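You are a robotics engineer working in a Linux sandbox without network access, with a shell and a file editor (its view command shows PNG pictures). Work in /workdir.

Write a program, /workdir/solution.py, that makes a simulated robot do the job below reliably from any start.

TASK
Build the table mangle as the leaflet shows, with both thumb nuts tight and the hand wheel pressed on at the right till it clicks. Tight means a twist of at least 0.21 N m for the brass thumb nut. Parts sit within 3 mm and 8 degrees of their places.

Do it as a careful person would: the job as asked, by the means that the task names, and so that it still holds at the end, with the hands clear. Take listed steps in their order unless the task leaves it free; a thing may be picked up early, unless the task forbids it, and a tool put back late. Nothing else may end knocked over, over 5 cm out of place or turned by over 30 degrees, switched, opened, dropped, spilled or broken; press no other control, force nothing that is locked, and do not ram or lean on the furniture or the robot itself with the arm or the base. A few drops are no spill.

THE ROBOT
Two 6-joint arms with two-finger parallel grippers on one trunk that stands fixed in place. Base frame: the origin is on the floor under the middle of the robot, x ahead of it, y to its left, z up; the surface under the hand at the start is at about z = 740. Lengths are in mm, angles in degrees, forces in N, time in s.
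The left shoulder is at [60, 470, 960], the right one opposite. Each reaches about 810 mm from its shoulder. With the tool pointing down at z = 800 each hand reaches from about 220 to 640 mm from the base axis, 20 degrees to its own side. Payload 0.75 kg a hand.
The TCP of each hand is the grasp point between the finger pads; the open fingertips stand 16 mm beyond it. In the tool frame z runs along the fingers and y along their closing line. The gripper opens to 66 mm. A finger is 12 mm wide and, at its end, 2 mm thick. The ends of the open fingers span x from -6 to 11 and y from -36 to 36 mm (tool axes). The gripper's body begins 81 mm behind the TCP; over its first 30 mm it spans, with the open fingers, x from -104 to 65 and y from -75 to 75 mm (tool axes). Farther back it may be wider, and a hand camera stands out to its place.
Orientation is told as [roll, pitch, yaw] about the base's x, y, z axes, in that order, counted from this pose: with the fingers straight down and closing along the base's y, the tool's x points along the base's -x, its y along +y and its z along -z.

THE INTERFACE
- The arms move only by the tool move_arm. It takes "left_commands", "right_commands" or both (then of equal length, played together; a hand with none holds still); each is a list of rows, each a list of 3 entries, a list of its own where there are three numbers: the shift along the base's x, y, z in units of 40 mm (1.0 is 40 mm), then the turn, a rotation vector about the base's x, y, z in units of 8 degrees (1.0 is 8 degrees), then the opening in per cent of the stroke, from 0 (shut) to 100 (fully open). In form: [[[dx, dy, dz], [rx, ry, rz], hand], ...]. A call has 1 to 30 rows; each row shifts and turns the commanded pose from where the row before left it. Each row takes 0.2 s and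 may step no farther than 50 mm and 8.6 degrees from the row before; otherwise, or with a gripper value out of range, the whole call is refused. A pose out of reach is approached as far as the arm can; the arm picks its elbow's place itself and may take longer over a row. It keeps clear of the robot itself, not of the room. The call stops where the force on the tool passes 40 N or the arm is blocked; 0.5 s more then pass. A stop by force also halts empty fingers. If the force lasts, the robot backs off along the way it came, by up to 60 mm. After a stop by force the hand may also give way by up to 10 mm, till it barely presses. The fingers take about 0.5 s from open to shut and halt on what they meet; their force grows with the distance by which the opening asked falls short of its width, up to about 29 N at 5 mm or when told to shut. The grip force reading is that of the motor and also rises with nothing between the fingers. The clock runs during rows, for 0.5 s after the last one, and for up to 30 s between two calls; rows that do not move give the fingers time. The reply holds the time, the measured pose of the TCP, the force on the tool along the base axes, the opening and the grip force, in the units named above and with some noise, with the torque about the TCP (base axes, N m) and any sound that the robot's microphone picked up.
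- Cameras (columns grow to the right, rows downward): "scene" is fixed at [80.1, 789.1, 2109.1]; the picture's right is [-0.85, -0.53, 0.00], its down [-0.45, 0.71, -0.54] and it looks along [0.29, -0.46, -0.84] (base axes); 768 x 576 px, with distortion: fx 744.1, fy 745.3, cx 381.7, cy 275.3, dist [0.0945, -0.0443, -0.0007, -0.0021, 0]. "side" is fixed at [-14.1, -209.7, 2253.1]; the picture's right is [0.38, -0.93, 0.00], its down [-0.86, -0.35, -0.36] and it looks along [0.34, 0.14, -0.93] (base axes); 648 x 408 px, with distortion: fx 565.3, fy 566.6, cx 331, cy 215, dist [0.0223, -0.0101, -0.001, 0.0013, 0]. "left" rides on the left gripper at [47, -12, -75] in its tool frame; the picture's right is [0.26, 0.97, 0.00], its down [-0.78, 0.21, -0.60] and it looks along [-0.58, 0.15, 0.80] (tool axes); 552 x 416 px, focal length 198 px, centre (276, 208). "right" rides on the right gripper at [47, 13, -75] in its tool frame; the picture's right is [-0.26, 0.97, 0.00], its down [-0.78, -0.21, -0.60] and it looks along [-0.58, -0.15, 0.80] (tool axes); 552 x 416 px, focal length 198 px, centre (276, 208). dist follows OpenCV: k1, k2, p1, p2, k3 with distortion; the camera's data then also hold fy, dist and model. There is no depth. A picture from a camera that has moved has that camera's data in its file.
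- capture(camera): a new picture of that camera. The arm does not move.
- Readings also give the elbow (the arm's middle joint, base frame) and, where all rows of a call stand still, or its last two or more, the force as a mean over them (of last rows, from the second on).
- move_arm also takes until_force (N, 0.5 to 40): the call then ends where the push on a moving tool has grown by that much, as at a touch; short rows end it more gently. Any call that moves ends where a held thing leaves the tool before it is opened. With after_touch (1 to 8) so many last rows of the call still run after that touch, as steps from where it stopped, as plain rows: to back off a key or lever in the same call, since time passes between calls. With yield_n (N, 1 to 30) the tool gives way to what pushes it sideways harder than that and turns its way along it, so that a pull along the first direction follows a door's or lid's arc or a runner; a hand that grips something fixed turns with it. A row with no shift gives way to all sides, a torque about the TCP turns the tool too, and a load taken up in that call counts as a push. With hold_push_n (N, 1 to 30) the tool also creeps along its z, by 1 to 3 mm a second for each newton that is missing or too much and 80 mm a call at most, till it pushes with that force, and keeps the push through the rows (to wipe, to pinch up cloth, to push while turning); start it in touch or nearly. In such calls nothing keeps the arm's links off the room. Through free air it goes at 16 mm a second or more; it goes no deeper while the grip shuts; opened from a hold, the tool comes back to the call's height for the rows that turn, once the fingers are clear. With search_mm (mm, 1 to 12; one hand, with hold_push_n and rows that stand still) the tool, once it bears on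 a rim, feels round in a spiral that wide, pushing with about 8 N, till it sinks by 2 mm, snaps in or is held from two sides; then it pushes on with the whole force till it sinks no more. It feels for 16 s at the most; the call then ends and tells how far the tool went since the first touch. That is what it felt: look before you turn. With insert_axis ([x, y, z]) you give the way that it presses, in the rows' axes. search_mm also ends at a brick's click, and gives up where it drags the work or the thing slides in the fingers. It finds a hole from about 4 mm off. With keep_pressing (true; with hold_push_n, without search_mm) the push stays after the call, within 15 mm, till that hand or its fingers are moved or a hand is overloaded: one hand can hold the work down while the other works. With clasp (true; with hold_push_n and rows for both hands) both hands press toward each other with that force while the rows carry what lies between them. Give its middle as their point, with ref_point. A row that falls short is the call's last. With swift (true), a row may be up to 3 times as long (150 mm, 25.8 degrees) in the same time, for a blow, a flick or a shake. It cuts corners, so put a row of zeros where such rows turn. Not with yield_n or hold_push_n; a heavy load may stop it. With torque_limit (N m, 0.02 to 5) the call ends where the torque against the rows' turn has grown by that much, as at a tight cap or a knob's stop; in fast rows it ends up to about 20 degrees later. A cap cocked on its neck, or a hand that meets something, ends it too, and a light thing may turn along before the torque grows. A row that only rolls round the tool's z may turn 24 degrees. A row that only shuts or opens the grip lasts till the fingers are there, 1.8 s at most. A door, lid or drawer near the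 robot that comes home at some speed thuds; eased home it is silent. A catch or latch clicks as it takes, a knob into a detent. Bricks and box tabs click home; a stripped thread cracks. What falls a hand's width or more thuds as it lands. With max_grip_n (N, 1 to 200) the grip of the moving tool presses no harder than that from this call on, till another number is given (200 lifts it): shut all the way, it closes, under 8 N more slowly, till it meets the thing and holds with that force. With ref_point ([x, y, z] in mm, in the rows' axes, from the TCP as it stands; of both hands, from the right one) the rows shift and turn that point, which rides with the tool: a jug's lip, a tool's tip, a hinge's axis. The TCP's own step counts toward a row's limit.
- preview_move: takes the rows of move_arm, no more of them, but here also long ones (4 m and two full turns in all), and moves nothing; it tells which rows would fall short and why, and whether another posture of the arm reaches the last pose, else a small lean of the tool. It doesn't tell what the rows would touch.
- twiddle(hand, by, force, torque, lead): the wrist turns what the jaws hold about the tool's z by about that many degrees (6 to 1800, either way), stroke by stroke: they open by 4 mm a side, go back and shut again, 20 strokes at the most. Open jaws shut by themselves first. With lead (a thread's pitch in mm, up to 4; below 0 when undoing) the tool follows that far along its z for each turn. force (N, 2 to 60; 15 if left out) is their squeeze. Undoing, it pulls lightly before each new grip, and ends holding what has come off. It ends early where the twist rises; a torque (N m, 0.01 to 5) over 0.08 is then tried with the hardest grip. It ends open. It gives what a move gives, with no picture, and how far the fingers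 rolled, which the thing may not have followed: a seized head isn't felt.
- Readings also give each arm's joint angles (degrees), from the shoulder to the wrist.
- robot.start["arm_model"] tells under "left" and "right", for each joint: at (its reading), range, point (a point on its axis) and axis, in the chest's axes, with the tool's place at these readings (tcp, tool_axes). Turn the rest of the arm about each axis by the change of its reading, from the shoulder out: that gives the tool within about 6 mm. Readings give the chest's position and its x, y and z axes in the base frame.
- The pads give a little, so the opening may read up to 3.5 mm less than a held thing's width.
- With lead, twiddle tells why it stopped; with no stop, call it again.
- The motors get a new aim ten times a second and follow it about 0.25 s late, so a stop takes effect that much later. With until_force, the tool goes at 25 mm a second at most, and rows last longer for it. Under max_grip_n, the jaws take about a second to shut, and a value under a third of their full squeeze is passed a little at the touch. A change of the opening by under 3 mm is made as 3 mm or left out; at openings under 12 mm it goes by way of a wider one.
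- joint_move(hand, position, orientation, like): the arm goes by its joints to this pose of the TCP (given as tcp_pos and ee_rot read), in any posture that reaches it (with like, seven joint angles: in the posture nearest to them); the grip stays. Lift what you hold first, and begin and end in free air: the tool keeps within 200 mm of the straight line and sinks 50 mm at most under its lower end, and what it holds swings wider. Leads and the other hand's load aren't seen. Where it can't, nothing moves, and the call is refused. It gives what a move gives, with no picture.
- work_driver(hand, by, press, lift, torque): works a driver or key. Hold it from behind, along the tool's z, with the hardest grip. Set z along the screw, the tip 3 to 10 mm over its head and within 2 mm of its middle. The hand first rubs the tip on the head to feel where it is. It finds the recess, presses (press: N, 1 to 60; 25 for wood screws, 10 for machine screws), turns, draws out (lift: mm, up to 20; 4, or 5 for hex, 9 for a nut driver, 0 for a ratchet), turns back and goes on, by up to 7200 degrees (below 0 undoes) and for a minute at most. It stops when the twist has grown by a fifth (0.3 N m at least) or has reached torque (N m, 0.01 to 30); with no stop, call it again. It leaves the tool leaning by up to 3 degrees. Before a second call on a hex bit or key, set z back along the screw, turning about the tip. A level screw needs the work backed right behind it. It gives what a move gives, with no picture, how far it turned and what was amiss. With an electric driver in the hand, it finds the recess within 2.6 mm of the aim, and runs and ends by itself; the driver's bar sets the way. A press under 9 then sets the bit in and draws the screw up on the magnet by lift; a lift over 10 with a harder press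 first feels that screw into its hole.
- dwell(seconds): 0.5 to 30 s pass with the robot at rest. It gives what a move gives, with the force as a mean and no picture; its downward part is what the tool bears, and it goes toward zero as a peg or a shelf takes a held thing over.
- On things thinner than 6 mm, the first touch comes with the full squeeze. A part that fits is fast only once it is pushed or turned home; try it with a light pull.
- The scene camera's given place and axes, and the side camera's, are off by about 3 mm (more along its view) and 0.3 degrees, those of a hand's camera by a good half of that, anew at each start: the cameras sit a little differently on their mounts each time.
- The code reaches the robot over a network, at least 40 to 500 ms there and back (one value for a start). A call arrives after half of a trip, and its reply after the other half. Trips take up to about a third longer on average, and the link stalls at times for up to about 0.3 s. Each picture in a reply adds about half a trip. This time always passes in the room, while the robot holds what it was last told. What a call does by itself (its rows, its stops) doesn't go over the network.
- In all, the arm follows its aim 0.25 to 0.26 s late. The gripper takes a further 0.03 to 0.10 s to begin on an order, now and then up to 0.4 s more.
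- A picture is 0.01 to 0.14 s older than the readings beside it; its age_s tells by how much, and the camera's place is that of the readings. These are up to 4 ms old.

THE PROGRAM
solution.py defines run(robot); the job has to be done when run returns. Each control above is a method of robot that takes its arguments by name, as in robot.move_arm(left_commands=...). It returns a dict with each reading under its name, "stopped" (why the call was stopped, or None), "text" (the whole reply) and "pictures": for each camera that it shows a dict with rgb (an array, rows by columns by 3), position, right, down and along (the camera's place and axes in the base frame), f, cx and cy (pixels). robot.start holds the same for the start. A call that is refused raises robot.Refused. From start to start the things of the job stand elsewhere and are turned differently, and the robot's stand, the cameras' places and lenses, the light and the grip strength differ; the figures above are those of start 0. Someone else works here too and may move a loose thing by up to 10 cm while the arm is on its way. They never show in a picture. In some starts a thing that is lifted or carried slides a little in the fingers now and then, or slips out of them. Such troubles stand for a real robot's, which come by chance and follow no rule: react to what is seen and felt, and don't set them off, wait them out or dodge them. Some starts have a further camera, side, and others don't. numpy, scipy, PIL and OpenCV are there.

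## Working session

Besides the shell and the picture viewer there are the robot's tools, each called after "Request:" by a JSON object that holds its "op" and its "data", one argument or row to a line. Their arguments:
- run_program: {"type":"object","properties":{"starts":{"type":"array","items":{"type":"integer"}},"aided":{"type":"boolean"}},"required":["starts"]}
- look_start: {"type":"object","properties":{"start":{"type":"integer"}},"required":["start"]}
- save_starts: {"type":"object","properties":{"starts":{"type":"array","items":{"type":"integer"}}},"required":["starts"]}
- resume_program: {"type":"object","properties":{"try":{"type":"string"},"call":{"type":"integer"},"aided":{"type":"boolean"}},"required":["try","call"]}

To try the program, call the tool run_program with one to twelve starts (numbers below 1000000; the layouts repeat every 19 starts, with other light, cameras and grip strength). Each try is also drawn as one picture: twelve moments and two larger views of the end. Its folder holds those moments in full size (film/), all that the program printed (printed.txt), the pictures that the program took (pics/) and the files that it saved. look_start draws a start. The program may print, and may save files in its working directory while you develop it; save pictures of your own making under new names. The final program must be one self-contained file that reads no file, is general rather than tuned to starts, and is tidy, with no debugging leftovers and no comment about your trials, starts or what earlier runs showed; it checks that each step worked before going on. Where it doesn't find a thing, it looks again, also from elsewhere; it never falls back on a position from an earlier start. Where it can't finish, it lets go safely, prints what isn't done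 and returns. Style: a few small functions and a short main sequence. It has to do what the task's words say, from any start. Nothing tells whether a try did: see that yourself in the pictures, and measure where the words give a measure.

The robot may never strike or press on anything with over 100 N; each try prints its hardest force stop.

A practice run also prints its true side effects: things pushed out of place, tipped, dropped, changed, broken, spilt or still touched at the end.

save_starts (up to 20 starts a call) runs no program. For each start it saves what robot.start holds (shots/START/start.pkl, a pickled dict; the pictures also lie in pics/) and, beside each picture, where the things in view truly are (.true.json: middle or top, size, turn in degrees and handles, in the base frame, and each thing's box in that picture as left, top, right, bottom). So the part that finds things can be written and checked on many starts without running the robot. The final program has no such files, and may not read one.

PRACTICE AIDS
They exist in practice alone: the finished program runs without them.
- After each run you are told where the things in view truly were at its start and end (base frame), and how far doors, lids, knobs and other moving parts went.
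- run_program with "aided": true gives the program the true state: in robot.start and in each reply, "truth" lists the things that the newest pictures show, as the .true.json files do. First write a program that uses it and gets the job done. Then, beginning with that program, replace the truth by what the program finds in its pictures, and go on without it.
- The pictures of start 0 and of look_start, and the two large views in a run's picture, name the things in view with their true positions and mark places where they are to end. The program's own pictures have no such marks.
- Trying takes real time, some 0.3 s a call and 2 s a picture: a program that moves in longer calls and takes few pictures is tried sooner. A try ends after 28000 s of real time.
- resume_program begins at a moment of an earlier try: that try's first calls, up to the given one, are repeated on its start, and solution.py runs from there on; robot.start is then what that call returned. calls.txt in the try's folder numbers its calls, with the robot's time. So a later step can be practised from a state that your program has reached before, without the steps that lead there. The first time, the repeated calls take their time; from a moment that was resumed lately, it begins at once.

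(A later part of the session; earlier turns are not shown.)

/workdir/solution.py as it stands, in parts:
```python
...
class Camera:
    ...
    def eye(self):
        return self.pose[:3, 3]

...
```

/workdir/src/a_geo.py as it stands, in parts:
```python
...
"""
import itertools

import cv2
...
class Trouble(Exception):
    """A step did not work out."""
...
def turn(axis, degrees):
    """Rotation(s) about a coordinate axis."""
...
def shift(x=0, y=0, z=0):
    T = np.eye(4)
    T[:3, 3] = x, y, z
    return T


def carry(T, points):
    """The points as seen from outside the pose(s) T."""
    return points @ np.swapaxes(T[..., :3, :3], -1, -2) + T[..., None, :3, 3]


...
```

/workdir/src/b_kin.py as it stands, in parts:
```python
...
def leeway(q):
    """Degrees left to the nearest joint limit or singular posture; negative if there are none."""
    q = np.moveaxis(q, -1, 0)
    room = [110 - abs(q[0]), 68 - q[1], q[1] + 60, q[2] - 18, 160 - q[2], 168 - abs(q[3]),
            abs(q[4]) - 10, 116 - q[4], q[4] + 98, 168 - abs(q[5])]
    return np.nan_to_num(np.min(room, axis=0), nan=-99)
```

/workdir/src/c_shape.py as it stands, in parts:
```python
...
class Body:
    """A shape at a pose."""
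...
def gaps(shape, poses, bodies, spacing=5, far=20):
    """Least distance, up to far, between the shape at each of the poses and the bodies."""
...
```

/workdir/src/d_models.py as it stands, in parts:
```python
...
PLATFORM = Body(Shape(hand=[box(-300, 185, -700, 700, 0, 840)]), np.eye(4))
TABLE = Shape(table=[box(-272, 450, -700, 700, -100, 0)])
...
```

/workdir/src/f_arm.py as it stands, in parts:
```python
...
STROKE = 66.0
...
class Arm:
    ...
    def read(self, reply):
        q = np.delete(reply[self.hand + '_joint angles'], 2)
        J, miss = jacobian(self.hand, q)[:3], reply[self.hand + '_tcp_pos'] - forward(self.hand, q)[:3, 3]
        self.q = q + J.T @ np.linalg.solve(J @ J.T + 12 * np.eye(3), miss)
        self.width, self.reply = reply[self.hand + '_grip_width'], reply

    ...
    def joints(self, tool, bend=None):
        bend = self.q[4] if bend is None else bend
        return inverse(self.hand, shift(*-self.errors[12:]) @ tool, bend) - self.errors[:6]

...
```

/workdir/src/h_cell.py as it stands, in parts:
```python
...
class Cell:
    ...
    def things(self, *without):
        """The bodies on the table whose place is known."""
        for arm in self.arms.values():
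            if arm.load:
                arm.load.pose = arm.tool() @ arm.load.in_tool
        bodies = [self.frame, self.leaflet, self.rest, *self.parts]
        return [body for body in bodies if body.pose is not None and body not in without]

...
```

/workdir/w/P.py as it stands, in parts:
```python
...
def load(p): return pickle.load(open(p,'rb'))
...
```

```bash
cd /workdir && for f in w/P.py w/build.py w/hooks.py w/fake.py w/ds.py w/sp.py w/pl.py w/tour.py w/layouts.py w/recal.py; do echo "#### $f"; cat $f; done
```

```text
#### w/P.py
"dev helpers on top of the production modules"
import glob,pickle,json,time,sys,os,types
for f in sorted(glob.glob('/workdir/src/[a-z]_*.py')): exec(compile(open(f).read(),f,'exec'))
np.set_printoptions(precision=2,suppress=True,linewidth=200)
def load(p): return pickle.load(open(p,'rb'))
CAL2={'left':np.array([.44,.11,-.03,.39,-1.43,1.1,-.4,-.68,2.12,0,0,0]),'right':np.array([.13,.46,-.39,-1.88,1.25,3.38,-.1,.83,-2.99,-.1,.19,.16])}
def mkview(pic,r,h,err=None):
    arm=Arm(types.SimpleNamespace(start={**r,'pictures':{h:pic}}),h)
    if err is not None: arm.errors=err
    return View(arm,pic)
def old(k,run='005'):
    o=load(f'/workdir/runs/{run}_start2/{k}.pkl'); return mkview(o['pic'],o['r'],o['hand'],CAL2[o['hand']])
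def draw(view,bodies,others=(),size=420,pad=14,roi=None,gamma=.75,text='',dots=True):
    U=[outline(view,b,[o for o in others if o is not b],0)[1] for b in bodies]; A=np.vstack(U)
    if roi is None and len(A)==0: roi=(0,0,552,416)
    if roi is None:
        c=(A.min(0)+A.max(0))/2; w=(A.max(0)-A.min(0)).max()/2+pad; roi=(*np.maximum(c-w,0).astype(int),*(c+w).astype(int))
    x0,y0,x1,y1=roi; im=(255*(np.float32(view.rgb[y0:y1,x0:x1,::-1])/255)**gamma).astype(np.uint8); s=size/max(im.shape[:2])
    im=cv2.resize(im,None,fx=s,fy=s,interpolation=cv2.INTER_CUBIC)
    for u in A if dots else []: cv2.circle(im,tuple(int(v) for v in np.round(((u-[x0,y0]+.5)*s-.5)*16)),int(min(18,6+3*s)),(255,0,255),-1,cv2.LINE_AA,4)
    im=cv2.rotate(im,cv2.ROTATE_180); cv2.putText(im,text,(4,14),0,.5,(0,255,255),1); return im
def tile(ims,out='/workdir/w/c.png',cols=4):
    H=max(i.shape[0] for i in ims); W=max(i.shape[1] for i in ims)
    ims=[cv2.copyMakeBorder(i,0,H-i.shape[0],0,W-i.shape[1],0) for i in ims]
    while len(ims)%cols: ims.append(ims[0]*0)
    cv2.imwrite(out,np.vstack([np.hstack(ims[i:i+cols]) for i in range(0,len(ims),cols)]))
def xyz(T): return np.r_[T[:3,3],Rotation.from_matrix(T[:3,:3]).as_euler('xyz',degrees=True)]
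SH={'drip pan':PAN,'wooden bearing':BEARING,'pressure block':BLOCK,'rubber buffer':BUFFER,'grey roller':GREY_ROLLER,'cream roller':CREAM_ROLLER,'top bar':BAR,'feed board':BOARD,'brass thumb nut':NUT,'hand wheel':WHEEL}
def true_body(t):
    "lying parts only"
    S=SH[t['name']]; yaw=t['yaw']+90
    if 'roller' in t['name']: yaw=(t['yaw']+90)%180-90
    return Body(S,shift(*t['centre'])@turn(Z,yaw)@shift(*-S.middle))
#### w/build.py
import glob,sys
mode=sys.argv[1] if len(sys.argv)>1 else 'dev'
text='\n\n'.join(open(f).read().rstrip('\n')+'\n' for f in sorted(glob.glob('/workdir/src/[a-z]_*.py')))
if mode!='final':
    text+='\n\n'+open('/workdir/w/hooks.py').read()
    if mode!='dev': text+='\n\n'+open(mode).read()
open('/workdir/solution.py','w').write(text); compile(text,'solution.py','exec'); print(len(text.splitlines()),'lines')
#### w/hooks.py
# ---- DEV HOOKS
import pickle,time,traceback,sys,os
np.set_printoptions(precision=1,suppress=True,linewidth=200)
_src=open('/workdir/w/P.py').read(); exec(_src[_src.index('def draw('):])
class Rec:
    def __init__(s,robot):
        s._r=robot; s.start=robot.start; s.Refused=robot.Refused; s.log=[('start',{},s.pack(robot.start))]; s.n=0; s.t=0; s.truth=robot.start.get('truth')
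    def pack(s,r):
        r=dict(r)
        if r.get('pictures'): r['pictures']={k:{**p,'rgb':cv2.imencode('.png',p['rgb'],[cv2.IMWRITE_PNG_COMPRESSION,1])[1]} for k,p in r['pictures'].items() if k in SIDE}
        return r
    def __getattr__(s,name):
        def call(**kw):
            r=getattr(s._r,name)(**kw); s.n+=1; s.t=r.get('t',s.t); s.log.append((name,kw,s.pack(r)))
            if r.get('truth'): s.truth=r['truth']
            return r
        return call
def recorded(body):
    def run(robot):
        R=robot if type(robot).__name__=='Replay' else Rec(robot); globals()['ROBOT']=R; t=time.process_time()
        try: body(R)
        except Exception: traceback.print_exc(file=sys.stdout)
        print('cpu',round(time.process_time()-t),'calls',R.n)
        if R is not robot: pickle.dump(R.log,open('log.pkl','wb')); print('\n'*3000)
    return run
def say(*a): print(f'[{ROBOT.n} {ROBOT.t:.0f}s]',*a,flush=True)
#### w/fake.py
"kinematic stand-in to catch crashes before a run"
exec(open('/workdir/w/P.py').read())
class Replay:
    replay=1; Refused=type('Refused',(Exception,),{})
        s.log=load(path); s.n=0; s.t=0; s.start=s.unpack(s.log[0][2]); s.truth=s.start.get('truth')
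    def unpack(s,r):
        r=dict(r)
        if r.get('pictures'): r['pictures']={k:{**p,'rgb':cv2.imdecode(p['rgb'],1)} for k,p in r['pictures'].items()}
        return r
    def __getattr__(s,name):
        def call(**kw):
            s.n+=1
            if s.n>=len(s.log): raise SystemExit('log ended')
            nm,k,r=s.log[s.n]
            if nm!=name or set(k)!=set(kw): raise SystemExit(f'diverged at {s.n}: {nm} {list(k)} / {name} {list(kw)}')
            s.t=r.get('t',s.t); return s.unpack(r)
        return call
    def view(s,n,err=None):
        pics=s.unpack(s.log[n][2])['pictures']; h=list(pics)[0]; k=n
        while 'left_tcp_pos' not in s.log[k][2]: k-=1
        return mkview(pics[h],s.log[k][2],h,None if err is None else err[h])
#### w/ds.py
exec(open('/workdir/w/fake.py').read())
RUNS=['013_start2','014_start24','014_start26','014_start20']
def dataset(names=None,runs=RUNS):
    for run in runs:
        R=Replay(f'/workdir/runs/{run}/log.pkl'); T=load(f'/workdir/runs/{run}/tour.pkl')
        bodies=[true_body(t) for t in T['truth']]; fr=Body(FRAME,T['frame']); tone={}
        for tag,n in T['tags']:
            if names and tag not in names and len(tone)==2: continue
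            v=R.view(n,T['errors']); tone[v.hand]=v.balance(T['frame'],tone.get(v.hand))
            if names and tag not in names: continue
            c=[b for t,b in zip(T['truth'],bodies) if t['name']==tag]
            b=min(c,key=lambda b:norm(v.pixels(b.middle()[None])[0]-[276,150])+norm(b.middle()-v.eye())) if c else None
            yield types.SimpleNamespace(run=run,n=n,tag=tag,v=v,b=b,others=[fr]+[o for o in bodies if o is not b],T=T,bodies=bodies,frame=fr)
#### w/sp.py
exec(open('/workdir/w/ds.py').read())
def rest_of(S,R=np.eye(4)): return shift(z=-carry(R,S.skin(5))[:,2].min())@R
ims=[]
for run in RUNS:
    D=list(dataset(['over'],[run])); d=D[0]; T=d.T
    def area(step):
        g=np.stack(np.meshgrid(np.arange(-270,260,step),np.arange(-620,560,step),[0.]),-1)[:,:,0]; return carry(T['frame'],g)
    cream=[b for t,b in zip(T['truth'],d.bodies) if t['name']=='cream roller'][0]; rest=Body(REST,cream.pose@shift(42.2,0,-28))
    print(run)
    for name,S in [*SH.items(),('rest',REST)]:
        mine=[b for t,b in zip(T['truth'],d.bodies) if t['name']==name] or [rest]
        others=[d.frame,Body(LEAFLET_ZONE,T['frame'])]+([b for b in d.bodies+[rest] if b not in mine and b.shape.radius>60 and (S.radius<60 or S is BOARD and b is rest)])
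        out=[]; t=time.time()
        for e in D:
            for sc,P in spot(e.v,S,shift(z=8 if 'roller' in name else 0)@rest_of(S),area,others):
                f=Fit(Body(S,P),[e.v],others,np.array([6,6,2,.5,.5,10]),(5,3,2,2),pivot=shift(*Body(S,P).middle()))
                b=min(mine,key=lambda b:norm(b.middle()-f.body.middle())); err=norm(b.middle()-f.body.middle()); dy=(step_between(b.pose,f.pose)[5]+90)%180-90
                vis=e.v.shows(carry(f.pose,S.skin(10)),others).mean()
                out.append(f'{"*" if err>9 else ""}{sc:.2f}/{f.score:.2f}/v{vis:.1f}:{err:.0f},{dy:.0f}')
        print(f'  {name:16s}{time.time()-t:.1f}s',' '.join(out))
    ims+=[cv2.rotate(np.uint8(e.v.rgb[:280,:,::-1]),cv2.ROTATE_180) for e in D]
tile([cv2.resize(i,None,fx=.8,fy=.8,interpolation=cv2.INTER_AREA) for i in ims])
#### w/pl.py
exec(open('/workdir/w/P.py').read())
L=load('/workdir/w/layouts.pkl'); t=time.time(); PARTS=make_parts(); print('make',time.time()-t,[(p.name,len(p.grips)) for p in PARTS[:10]])
def setup(s):
    st=load(f'/workdir/shots/{s}/start.pkl'); c=Cell(types.SimpleNamespace(start=st))
    c.frame.pose=c.table.pose=shift(*{5:(640,100),15:(640,100),1:(590,150)}.get(s,(590,100)),740)
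    for a in c.arms.values(): a.q=PARKED.copy()
    c.parts=PARTS
    for p in PARTS: p.pose=None; p.seated=False
    for t in L[s]:
        b=true_body(t); p=[p for p in PARTS if p.shape is b.shape and p.pose is None][0]; p.pose=b.pose
        if b.shape is CREAM_ROLLER: c.rest.pose=b.pose@shift(42.2,0,-28)
    c.unseen=[Body(LEAFLET_ZONE,c.frame.pose)]; return c
def steps(c):
    F=c.frame.pose; I=np.eye(4)
    S=[('drip pan',pan_ways(),shift(z=10))]+[('bearing',slide_ways(s,49,(0,25,50)),shift(0,95*s,49)) for s in(-1,1)]+[('grey roller',roller_ways(68,84),shift(z=68)),('cream roller',roller_ways(108,182),shift(z=108))]
    S+=[('pressure block',slide_ways(s,120,(0,20)),shift(0,95*s,120)) for s in(-1,1)]+[('buffer',buffer_ways(shift(0,95*s,120)),shift(0,95*s,139)) for s in(-1,1)]
    S+=[('top bar',bar_ways(),shift(z=166))]+[('thumb nut',nut_ways(s),shift(-19.5*s,95*s,174)) for s in(-1,1)]+[('feed board',board_ways(),shift(-52,0,66)),('hand wheel',wheel_ways(shift(z=68)),shift(0,-116,68)@turn(X,90))]
    return [(n,[(k,F@np.array(w)) for k,w in ways],F@seat) for n,ways,seat in S]
def desc(o):
    T=o.way[-1]@o.grip; q=o.arm.joints(o.way@o.grip,o.bend)
    return f"{o.arm.hand[0]} c{o.cost:.1f} w{o.width:.0f} tilt{np.degrees(np.arccos(-T[2,2])):.0f} az{np.degrees(np.arctan2(T[1,2],T[0,2])):.0f} cam{'v^'[int(T[2,0]>0)]} lee{leeway(q).min():.0f}"
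if __name__=='__main__':
  for s in map(int,sys.argv[1:]):
    c=setup(s); print('== layout',s)
    for name,ways,seat in steps(c):
        t=time.time(); p=[p for p in c.parts if p.name==name and not p.seated][0]; obs=c.things(p)+[c.table,PLATFORM]+c.unseen; txt=[]; direct=[]
        for a in c.arms.values():
            put=options(a,p.grips,p.widths,[(k,w@T) for k,w in ways for T in p.turns],obs,8)
            get=options(a,p.grips,p.widths,[(0,[shift(z=30)@p.pose@T,p.pose@T]) for T in p.turns],obs,14)
            direct+=[(put[i].cost+get[i].cost+p.costs[i],put[i],get[i]) for i in put if i in get]
            txt.append(f'{a.hand[0]}: put {len(put)}'+(f' [{desc(min(put.values(),key=lambda o:o.cost+p.costs[o.index]))}]' if put else '')+f' get {len(get)}')
        d=min(direct,key=lambda x:x[0]) if direct else None
        print(f'{name:15s}{time.time()-t:4.1f}s',*txt,*(['| DIRECT %.1f'%d[0],desc(d[1]),'<-',desc(d[2])] if d else ['| ---']),flush=True); p.pose=seat; p.seated=True
#### w/tour.py
def tour(robot):
    c=Cell(robot); out=[]; tr=robot.start['truth']
    sf=Cell.sight_frame
    def sight(self,view,rough):
        f=sf(self,view,rough); say('sight',view.hand,view.q,f.step,round(f.score,2),f.met,xyz(self.frame.pose),self.arms[view.hand].errors); return f
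    Cell.sight_frame=sight
    lk=Cell.look
    def look(self,arm,picture=None):
        v=lk(self,arm,picture); out.append([tag[0],robot.n]); return v
    Cell.look=look; tag=['frame']
    c.find_frame(); say([a.band*10 for a in c.arms.values()])
    tag[0]='over'
    for h,ys in (('right',(-50,-250)),('left',(150,400))):
        for y in ys: c.overview(c.arms[h],y)
        c.park(c.arms[h])
    c.parts=[true_body(t) for t in tr]; c.unseen=[Body(LEAFLET_ZONE,c.frame.pose)]
    for h in ('left','right'):
        arm=c.arms[h]
        for t,b in sorted(zip(tr,c.parts),key=lambda a:-a[0]['centre'][1]):
            if (b.middle()[1]>30)!=(h=='left'): continue
            tag[0]=t['name']; big=b.shape.radius>70; been=[]
            for k in range(NV):
                def cost(q):
                    e=unit((arm.tool(q)@arm.camera_in_tool())[:,:3,3]-b.middle())
                    return norm(q-arm.q,axis=1)/900+sum(.6*np.maximum(e@x-.5,0) for x in been)
                try: v=c.go_look(arm,carry(b.pose,b.shape.skin(10)),(170,260) if big else (105,150),cost,margin=20,without=[b],count=4000,flattest=20); been.append(unit(v.eye()-b.middle()))
                except Trouble as e: say(t['name'],e)
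        c.park(arm)
    pickle.dump(dict(tags=out,truth=tr,errors={h:a.errors for h,a in c.arms.items()},frame=c.frame.pose),open('tour.pkl','wb'))
NV=3
run=recorded(tour)
#### w/layouts.py
import json,glob,pickle
L={}
for s in range(19):
    seen={}
    for f in glob.glob(f'/workdir/shots/{s}/**/*.true.json',recursive=True):
        d=json.load(open(f))
        for t in (d if isinstance(d,list) else d.get('things',[])): seen[(t['name'],*t['centre'])]=t
    L[s]=list(seen.values()); print(s,len(L[s]),end='; ')
pickle.dump(L,open('/workdir/w/layouts.pkl','wb'))
#### w/recal.py
exec(open('/workdir/w/ds.py').read())
for run in sys.argv[1:] or RUNS:
    R=Replay(f'runs/{run}/log.pkl'); T=load(f'runs/{run}/tour.pkl'); c=Cell(R); c.frame.pose=c.table.pose=shift(*np.round(T['frame'][:2,3]/50-[.8,0])*50+[40,0],740)
    for h,a in c.arms.items(): a.errors=np.zeros(15)
    t=time.time()
    for tag,n in T['tags']:
        if tag!='frame': continue
        v=R.view(n,{h:a.errors for h,a in c.arms.items()}); v.balance(c.frame.pose,None); c.screens=lambda *a:[]; f=c.sight_frame(v,sum(x.hand==v.hand for x,_,_ in c.sightings)<3)
    c.calibrate(); print(run,round(time.time()-t,1),xyz(c.frame.pose),len(c.sightings)); [print('  ',a.errors) for a in c.arms.values()]
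    T['errors']={h:a.errors for h,a in c.arms.items()}; T['frame']=c.frame.pose; pickle.dump(T,open(f'runs/{run}/tour.pkl','wb'))
```

View /workdir/start0/pics/000_scene.png

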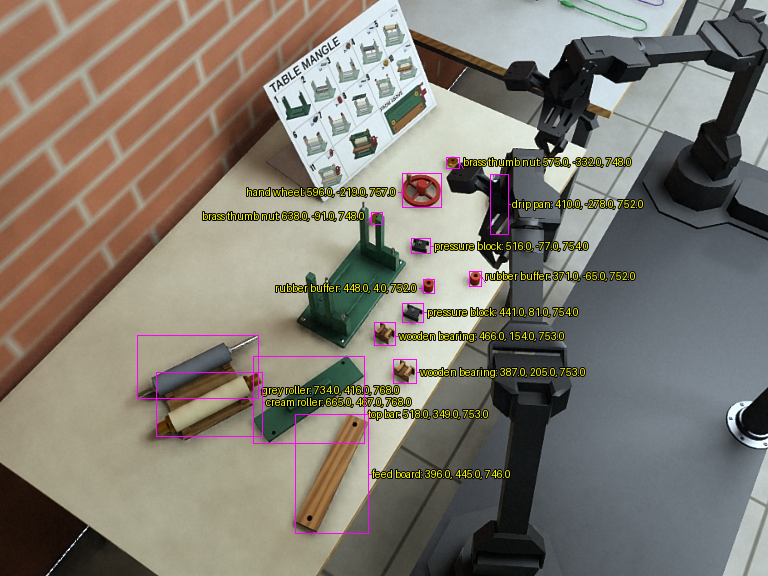

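```bash
cd /workdir && python - <<'E'
import pickle
L=pickle.load(open('w/layouts.pkl','rb'))
names=['drip pan','wooden bearing','grey roller','cream roller','pressure block','rubber buffer','top bar','brass thumb nut','feed board','hand wheel']
for s in range(19):
    print(s,' | '.join(n.split()[-1][:4]+' '+' '.join(f"({t['centre'][0]:.0f},{t['centre'][1]:.0f}" + (f",{t['yaw']:.0f}°)" if n not in('rubber buffer','brass thumb nut') else ')') for t in L[s] if t['name']==n) for n in names))
print(L[0][0])
E
ls runs/013_start2 runs/013_start2/pics | head -40; cat runs/013_start2/calls.txt | head -5
```

```text
0 pan (410,-278,-63°) | bear (466,154,-93°) (387,205,-94°) | roll (734,416,153°) | roll (665,467,-27°) | bloc (441,81,-85°) (516,-77,-74°) | buff (371,-65) (448,4) | bar (518,349,-110°) | nut (638,-91) (575,-332) | boar (396,445,-82°) | whee (596,-219,-101°)
1 pan (412,-161,-107°) | bear (413,309,-79°) (423,239,-70°) | roll (694,465,-152°) | roll (612,438,28°) | bloc (469,88,-125°) (463,170,-108°) | buff (412,21) (471,-40) | bar (491,451,-91°) | nut (562,-89) (502,-142) | boar (385,477,-81°) | whee (596,-208,-103°)
2 pan (432,-233,-96°) | bear (454,224,-104°) (424,84,-110°) | roll (688,433,163°) | roll (612,472,-17°) | bloc (362,75,-111°) (376,20,-120°) | buff (465,-19) (407,-96) | bar (505,404,-85°) | nut (539,-129) (543,-191) | boar (386,424,-99°) | whee (631,-172,-84°)
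3 pan (434,-237,-81°) | bear (436,214,-76°) (430,159,-87°) | roll (672,431,-166°) | roll (586,424,14°) | bloc (388,45,-86°) (367,-26,-89°) | buff (417,-58) (513,-139) | bar (470,459,-90°) | nut (568,-140) (509,-253) | boar (377,442,-87°) | whee (595,-234,-81°)
4 pan (398,-208,-68°) | bear (470,173,-77°) (369,100,-67°) | roll (727,426,174°) | roll (644,449,-6°) | bloc (450,71,-95°) (474,-30,-93°) | buff (392,-90) (362,10) | bar (476,366,-86°) | nut (602,-138) (496,-183) | boar (374,428,-93°) | whee (631,-303,-63°)
5 pan (433,-281,-87°) | bear (531,242,-123°) (469,179,-59°) | roll (706,375,-172°) | roll (620,378,8°) | bloc (485,90,-110°) (433,-43,-124°) | buff (511,14) (425,28) | bar (526,425,-85°) | nut (555,-201) (588,-280) | boar (420,422,-92°) | whee (665,-178,-66°)
6 pan (436,-271,-80°) | bear (406,271,-59°) (389,177,-110°) | roll (775,299,-152°) | roll (694,271,28°) | bloc (461,168,-83°) (381,58,-102°) | buff (506,-192) (475,-32) | bar (524,339,-117°) | nut (596,-118) (426,-145) | boar (372,459,-93°) | whee (598,-295,-108°)
7 pan (434,-296,-84°) | bear (392,286,-94°) (412,210,-108°) | roll (782,300,159°) | roll (708,343,-21°) | bloc (454,86,-107°) (444,-14,-116°) | buff (368,-106) (429,-107) | bar (540,311,-122°) | nut (532,-160) (606,-300) | boar (393,459,-85°) | whee (633,-205,-66°)
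8 pan (433,-221,-102°) | bear (464,304,-99°) (410,84,-70°) | roll (672,455,-163°) | roll (587,444,17°) | bloc (474,86,-73°) (448,-4,-101°) | buff (360,-33) (549,-61) | bar (481,458,-94°) | nut (606,-125) (510,-163) | boar (389,467,-88°) | whee (620,-290,-113°)
9 pan (406,-242,-71°) | bear (403,238,-113°) (431,159,-75°) | roll (680,407,-161°) | roll (595,393,19°) | bloc (461,62,-89°) (517,-56,-103°) | buff (457,-19) (411,12) | bar (473,403,-93°) | nut (532,-196) (573,-267) | boar (375,394,-94°) | whee (673,-282,-102°)
10 pan (423,-290,-78°) | bear (384,225,-99°) (456,261,-63°) | roll (649,373,177°) | roll (565,391,-3°) | bloc (470,19,-100°) (389,3,-102°) | buff (521,-55) (456,-120) | bar (472,424,-95°) | nut (428,-169) (507,-146) | boar (378,383,-91°) | whee (610,-235,-126°)
11 pan (436,-240,-79°) | bear (451,207,-89°) (394,177,-124°) | roll (698,359,159°) | roll (624,402,-21°) | bloc (460,93,-53°) (376,95,-86°) | buff (358,-106) (502,-94) | bar (478,461,-81°) | nut (544,-177) (633,-308) | boar (373,460,-96°) | whee (637,-211,-83°)
12 pan (417,-242,-66°) | bear (462,223,-94°) (455,130,-99°) | roll (710,393,146°) | roll (647,452,-34°) | bloc (395,102,-76°) (449,44,-96°) | buff (393,-29) (457,-117) | bar (496,404,-108°) | nut (560,-215) (530,-332) | boar (375,391,-96°) | whee (657,-188,-86°)
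13 pan (427,-207,-94°) | bear (431,210,-112°) (372,196,-86°) | roll (679,392,-168°) | roll (593,388,12°) | bloc (465,139,-107°) (429,46,-92°) | buff (444,-33) (495,-97) | bar (493,388,-91°) | nut (503,-179) (600,-296) | boar (405,443,-83°) | whee (623,-152,-56°)
14 pan (435,-274,-82°) | bear (378,265,-115°) (450,195,-61°) | roll (759,393,170°) | roll (678,422,-10°) | bloc (375,80,-64°) (434,85,-81°) | buff (377,29) (578,-101) | bar (535,453,-74°) | nut (516,-100) (512,-204) | boar (406,472,-86°) | whee (618,-285,-85°)
15 pan (441,-281,-91°) | bear (436,258,-52°) (525,191,-79°) | roll (740,360,150°) | roll (673,414,-30°) | bloc (427,69,-103°) (521,107,-63°) | buff (459,-102) (412,-63) | bar (535,432,-94°) | nut (574,-213) (509,-148) | boar (425,422,-86°) | whee (700,-268,-126°)
16 pan (397,-221,-72°) | bear (545,310,-90°) (474,110,-98°) | roll (756,435,-163°) | roll (671,424,17°) | bloc (470,29,-123°) (409,48,-90°) | buff (358,-19) (560,-69) | bar (469,373,-90°) | nut (491,-143) (598,-301) | boar (395,442,-88°) | whee (604,-207,-113°)
17 pan (398,-228,-72°) | bear (369,244,-91°) (363,43,-114°) | roll (676,410,-168°) | roll (590,406,12°) | bloc (427,75,-62°) (471,19,-99°) | buff (390,-30) (529,-117) | bar (463,403,-92°) | nut (628,-160) (515,-319) | boar (386,423,-86°) | whee (606,-259,-81°)
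18 pan (408,-223,-82°) | bear (424,240,-126°) (531,284,-126°) | roll (719,390,172°) | roll (637,415,-8°) | bloc (384,91,-63°) (390,-10,-99°) | buff (445,48) (534,-67) | bar (509,468,-76°) | nut (549,-126) (625,-323) | boar (372,436,-91°) | whee (610,-229,-87°)
{'name': 'drip pan', 'centre': [410.0, -278.0, 752.0], 'size': [168.0, 58.0, 24.0], 'yaw': -63.0, 'tilt': 0, 'foot_top_z': [740.0, 764.0], 'box': [14, 92, 122, 146]}
runs/013_start2:
calls.txt
film
film.png
log.pkl
pics
printed.txt
solution.py
tour.pkl

runs/013_start2/pics:
000_left.json
000_left.png
000_right.json
000_right.png
000_scene.json
000_scene.png
000_side.json
000_side.png
018_left.json
018_left.png
021_left.json
021_left.png
025_left.json
025_left.png
029_left.json
029_left.png
032_left.json
032_left.png
035_left.json
035_left.png
039_left.json
039_left.png
042_left.json
042_left.png
046_left.json
046_left.png
050_right.json
050_right.png
052_right.json
1 1.2 s move_arm
2 2.5 s move_arm
3 3.7 s move_arm
4 4.9 s move_arm
5 6.1 s move_arm
```

```bash
cd /workdir
cat > src/i_plan.py <<'E'
# ---------------------------------------------------------------- choosing arms and grips

BACK_OFF, WIDE, NARROW = 40, 14, 8  # how far the hand draws back; how far the fingers open to take and to let go
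Move = collections.namedtuple('Move', 'kind arm grip width bend way cost taker', defaults=[None])


def reach_cost(q):
    least = leeway(q).min(-1)
    return np.where(least > -1.5, 5 / (np.maximum(least, -1.5) + 3), np.inf)


class Moves:
    """All arms, grips and wrist bends with which a part may go along one of the ways, or back along it.

    A cost is a hope until its move has been checked. A hold is the number of an arm and a grip."""

    def __init__(self, kind, cell, part, grips, ways, spare):
        self.kind, self.arms, self.spare = kind, list(cell.arms.values()), spare
        self.grips, self.widths, self.least_gaps = grips
        self.obstacles = cell.things(part) + [cell.table, PLATFORM] + cell.unseen
        self.way_costs, self.ways = (np.array(column) for column in zip(*ways))
        ends = self.ways[:, -1] @ self.grips[:, None]
        hopes = np.array([[reach_cost(arm.joints(ends, bend)[:, :, None]) for bend in (1, -1)] for arm in self.arms])
        self.arm, flipped, self.grip, self.way = np.nonzero(np.isfinite(hopes))
        self.bend, self.hold = 1 - 2 * flipped, 2 * self.grip + self.arm
        self.cost = hopes[np.isfinite(hopes)] + self.way_costs[self.way] + 0.25
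        self.checked = np.zeros(len(self.cost), bool)

    def check(self, chosen):
        for number, arm in enumerate(self.arms):
            i = chosen[self.arm[chosen] == number]
            way, g = self.ways[self.way[i]], self.grip[i]
            tools = np.insert(way, -1, (way[:, -2] + way[:, -1]) / 2, axis=1) @ self.grips[g, None]
            tools = np.concatenate([tools, tools[:, -1:] @ [shift(z=-BACK_OFF * k) for k in (0, 0.5, 1)]], 1)
            q, count = arm.joints(tools, self.bend[i, None]), tools.shape[1]
            opening = np.minimum(self.widths[g, None] + self.spare * (np.arange(count) >= count - 3), STROKE)
            gap = np.where(abs(np.diff(q, axis=1)).max((1, 2)) < 50, 12.0, 0)
            for coarse, k in itertools.product((6, 1), np.roll(range(count), 3)):
                alive = np.flatnonzero(gap > self.least_gaps[g])
                for shape, poses, spacing in arm.pieces(q[alive, k], opening[alive, k]):
                    gap[alive] = np.minimum(gap[alive], gaps(shape, poses, self.obstacles, spacing * coarse, 12))
            cost = reach_cost(q) + self.way_costs[self.way[i]] + 3 / np.maximum(gap, 1)
            self.cost[i] = np.where(gap > self.least_gaps[g], cost, np.inf)
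        self.checked[chosen] = True

    def move(self, i):
        g = self.grip[i]
        return Move(self.kind, self.arms[self.arm[i]], self.grips[g], self.widths[g], self.bend[i],
                    self.ways[self.way[i]], self.cost[i])


class Handovers:
    """Pairs of moves with which one arm may pass a part to the other in the air."""

    def __init__(self, cell, part, grips, wishes, count=40000):
        u = cell.random.uniform
        poses = turn(Y, u(-50, 50, 40)) @ turn(Z, u(0, 360, 40)) @ turn(X, u(-15, 15, 40))
        poses[:, :3, 3] = u([380, -80, 980], [440, 80, 1040], (40, 3))
        self.moves = m = Moves('pass', cell, part, grips, [(0, [pose, pose]) for pose in poses], WIDE)
        pairs = [np.zeros((2, 0), int)]
        for way, arm in itertools.product(range(40), range(2)):
            odds = [np.exp(-m.cost - wish[m.hold]) * (m.way == way) * (m.arm == (arm + k) % 2) for k, wish in enumerate(wishes)]
            if min(map(np.sum, odds)) > 0:
                pairs.append([cell.random.choice(len(p), count // 80, p=p / p.sum()) for p in odds])
        self.giver, self.taker = np.hstack(pairs)
        self.cost, self.checked = m.cost[self.giver] + m.cost[self.taker], np.zeros(len(self.giver), bool)

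    def check(self, chosen):
        m = self.moves
        for number in range(2):
            i = chosen[m.arm[self.giver[chosen]] == number]
            gap = np.full(len(i), 25.0)
            for backs in ((0, 0), (0, BACK_OFF), (BACK_OFF, 0)):
                alive, pieces = np.flatnonzero(gap > 12), []
                for arm, j, back in zip(np.roll(m.arms, number), (self.giver[i[alive]], self.taker[i[alive]]), backs):
                    q = arm.joints(m.ways[m.way[j], -1] @ m.grips[m.grip[j]] @ shift(z=-back), m.bend[j])
                    gap[alive] *= leeway(q) > 3
                    pieces.append(arm.pieces(np.nan_to_num(q), m.widths[m.grip[j]] + WIDE)[1:])
                for (a, at, spacing), (b, there, _) in itertools.product(*pieces):
                    gap[alive] = np.minimum(gap[alive], gaps(a, inv(there) @ at, [Body(b, np.eye(4))], 3 * spacing, 25))
            self.cost[i] += np.where(gap > 12, 25 / np.maximum(gap, 1) - 1, np.inf)
        self.checked[chosen] = True

    def move(self, i):
        return self.moves.move(self.giver[i])._replace(taker=self.moves.move(self.taker[i]), cost=self.cost[i])


def least_by(keys, costs, count):
    least = np.full(count, np.inf)
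    np.minimum.at(least, keys, costs)
    return least


def cheapest(start, chain, limit):
    """Cost and moves of the cheapest path through the chain, if it is under the limit.

    Each link is a table with the states that its moves lead from and to; start is the cost of each first state."""
    size = len(start) + 1000
    for turn_number in range(40):
        costs = [table.cost + 0.12 * turn_number * ~table.checked + 1e-9 * np.arange(len(table.cost)) for table, _, _ in chain]
        before, after = [start[chain[0][1]]], [0]
        for (_, _, out), (_, into, _), cost in zip(chain, chain[1:], costs):
            before.append(least_by(out, before[-1] + cost, size)[into])
        for (_, into, _), (_, _, out), cost in zip(chain[::-1], chain[-2::-1], costs[::-1]):
            after.insert(0, least_by(into, after[0] + cost, size)[out])
        totals = [sum(terms) for terms in zip(before, costs, after)]
        if totals[0].min(initial=np.inf) > limit + 0.12 * turn_number * len(chain):
            break
        best = [(table, total.argmin()) for (table, _, _), total in zip(chain, totals)]
        if all(table.checked[i] for table, i in best):
            return totals[0].min(), [table.move(i) for table, i in best]
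        for (table, _, _), total in zip(chain, totals):
            i = np.flatnonzero(~table.checked & (total < np.inf))
            table.check(i[np.argsort(total[i])[:int(80 * 1.5 ** min(turn_number, 10))]])
    return np.inf, None


def lifts(poses, turns):
    return [(0, [shift(z=30) @ pose @ T, pose @ T]) for pose in poses for T in turns]


def free_places(cell, part):
    """Where the part may stand on the table, near the front edge, between the arms."""
    yaws = [0] if len(part.turns) > 2 else np.arange(0, 180, 20)
    places = np.array([cell.table.pose @ shift(x, y) @ turn(Z, yaw) @ part.rests[0]
                       for x, y, yaw in itertools.product((-245, -220, -195), range(-220, 200, 30), yaws)])
    gap = gaps(part.shape, places, cell.things(part), 8, 40)
    inside = carry(inv(cell.table.pose) @ places, part.shape.corners)[..., 0].min(1) > TABLE.corners[0, 0] + 3
    return cell.random.permutation(places[(gap > 25) & inside])[:14 if len(yaws) == 1 else 60]


def route(cell, part, ways):
    """The moves that bring the part to the end of one of the ways: directly, or changing grip on the way."""
    ways, holder = [(cost, np.array(way) @ T) for cost, way in ways for T in part.turns], cell.holder(part)
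    grips = part.grips, part.widths, np.full(len(part.grips), 1.5)
    start, first, found = np.repeat(part.costs, 2), [], (np.inf, None)
    if holder:
        held, number = (inv(part.in_tool)[None], np.array([part.held_width]), np.array([0.3])), int(holder.hand == 'right')
        put = Moves('put', cell, part, held, ways, NARROW)
        found = cheapest(np.where(np.arange(2) == number, 0, np.inf), [(put, put.hold, put.hold)], 20)
        if found[0] < 6:
            return found[1]
        grips = [np.concatenate(pair) for pair in zip(grips, held)]
        start = np.where(np.arange(len(start) + 2) == len(start) + number, 0, np.inf)
    else:
        take = Moves('take', cell, part, grips, lifts([part.pose], part.turns), WIDE)
        first = [(take, take.hold, take.hold)]
    put, regrip = Moves('put', cell, part, grips, ways, NARROW), np.resize(np.repeat(part.costs, 2), len(start))
    last = [(put, put.hold, put.hold)]

    def consider(fee, middle):
        nonlocal found
        cost, moves = cheapest(start + fee, first + middle + last, min(found[0], 40))
        found = min(found, (cost, moves), key=lambda pair: pair[0])

    if not holder:
        consider(0, [])
    places, turns = free_places(cell, part), part.turns[::max(1, len(part.turns) // 12)]
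    if found[0] > 7 and len(places):
        lay = Moves('lay', cell, part, grips, lifts(places, turns), WIDE)
        lay.way_costs += 0
        consider(3, [(lay, lay.hold, lay.way // len(turns)), (lay, lay.way // len(turns), lay.hold)])
    if found[0] > 10 and part.shape.radius > 60:
        sources = start + (least_by(take.hold, take.cost, len(start)) if first else 0)
        goals = regrip + least_by(put.hold, put.cost, len(start))
        for stages in ([sources, goals], [sources, regrip, goals]):
            if found[0] > 4 + 4 * len(stages):
                tables = [Handovers(cell, part, grips, wishes) for wishes in itertools.pairwise(stages)]
                consider(4 * len(tables), [(h, h.moves.hold[h.giver], h.moves.hold[h.taker]) for h in tables])
    if not found[1]:
        raise Trouble(f'no way to bring the {part.name} to its place')
    return found[1]
E
python - <<'E'
import re
p='/workdir/src/a_geo.py'; s=open(p).read(); s=s.replace("import itertools\n","import collections\nimport itertools\n"); open(p,'w').write(s)
E
```

```text
(no output)
```

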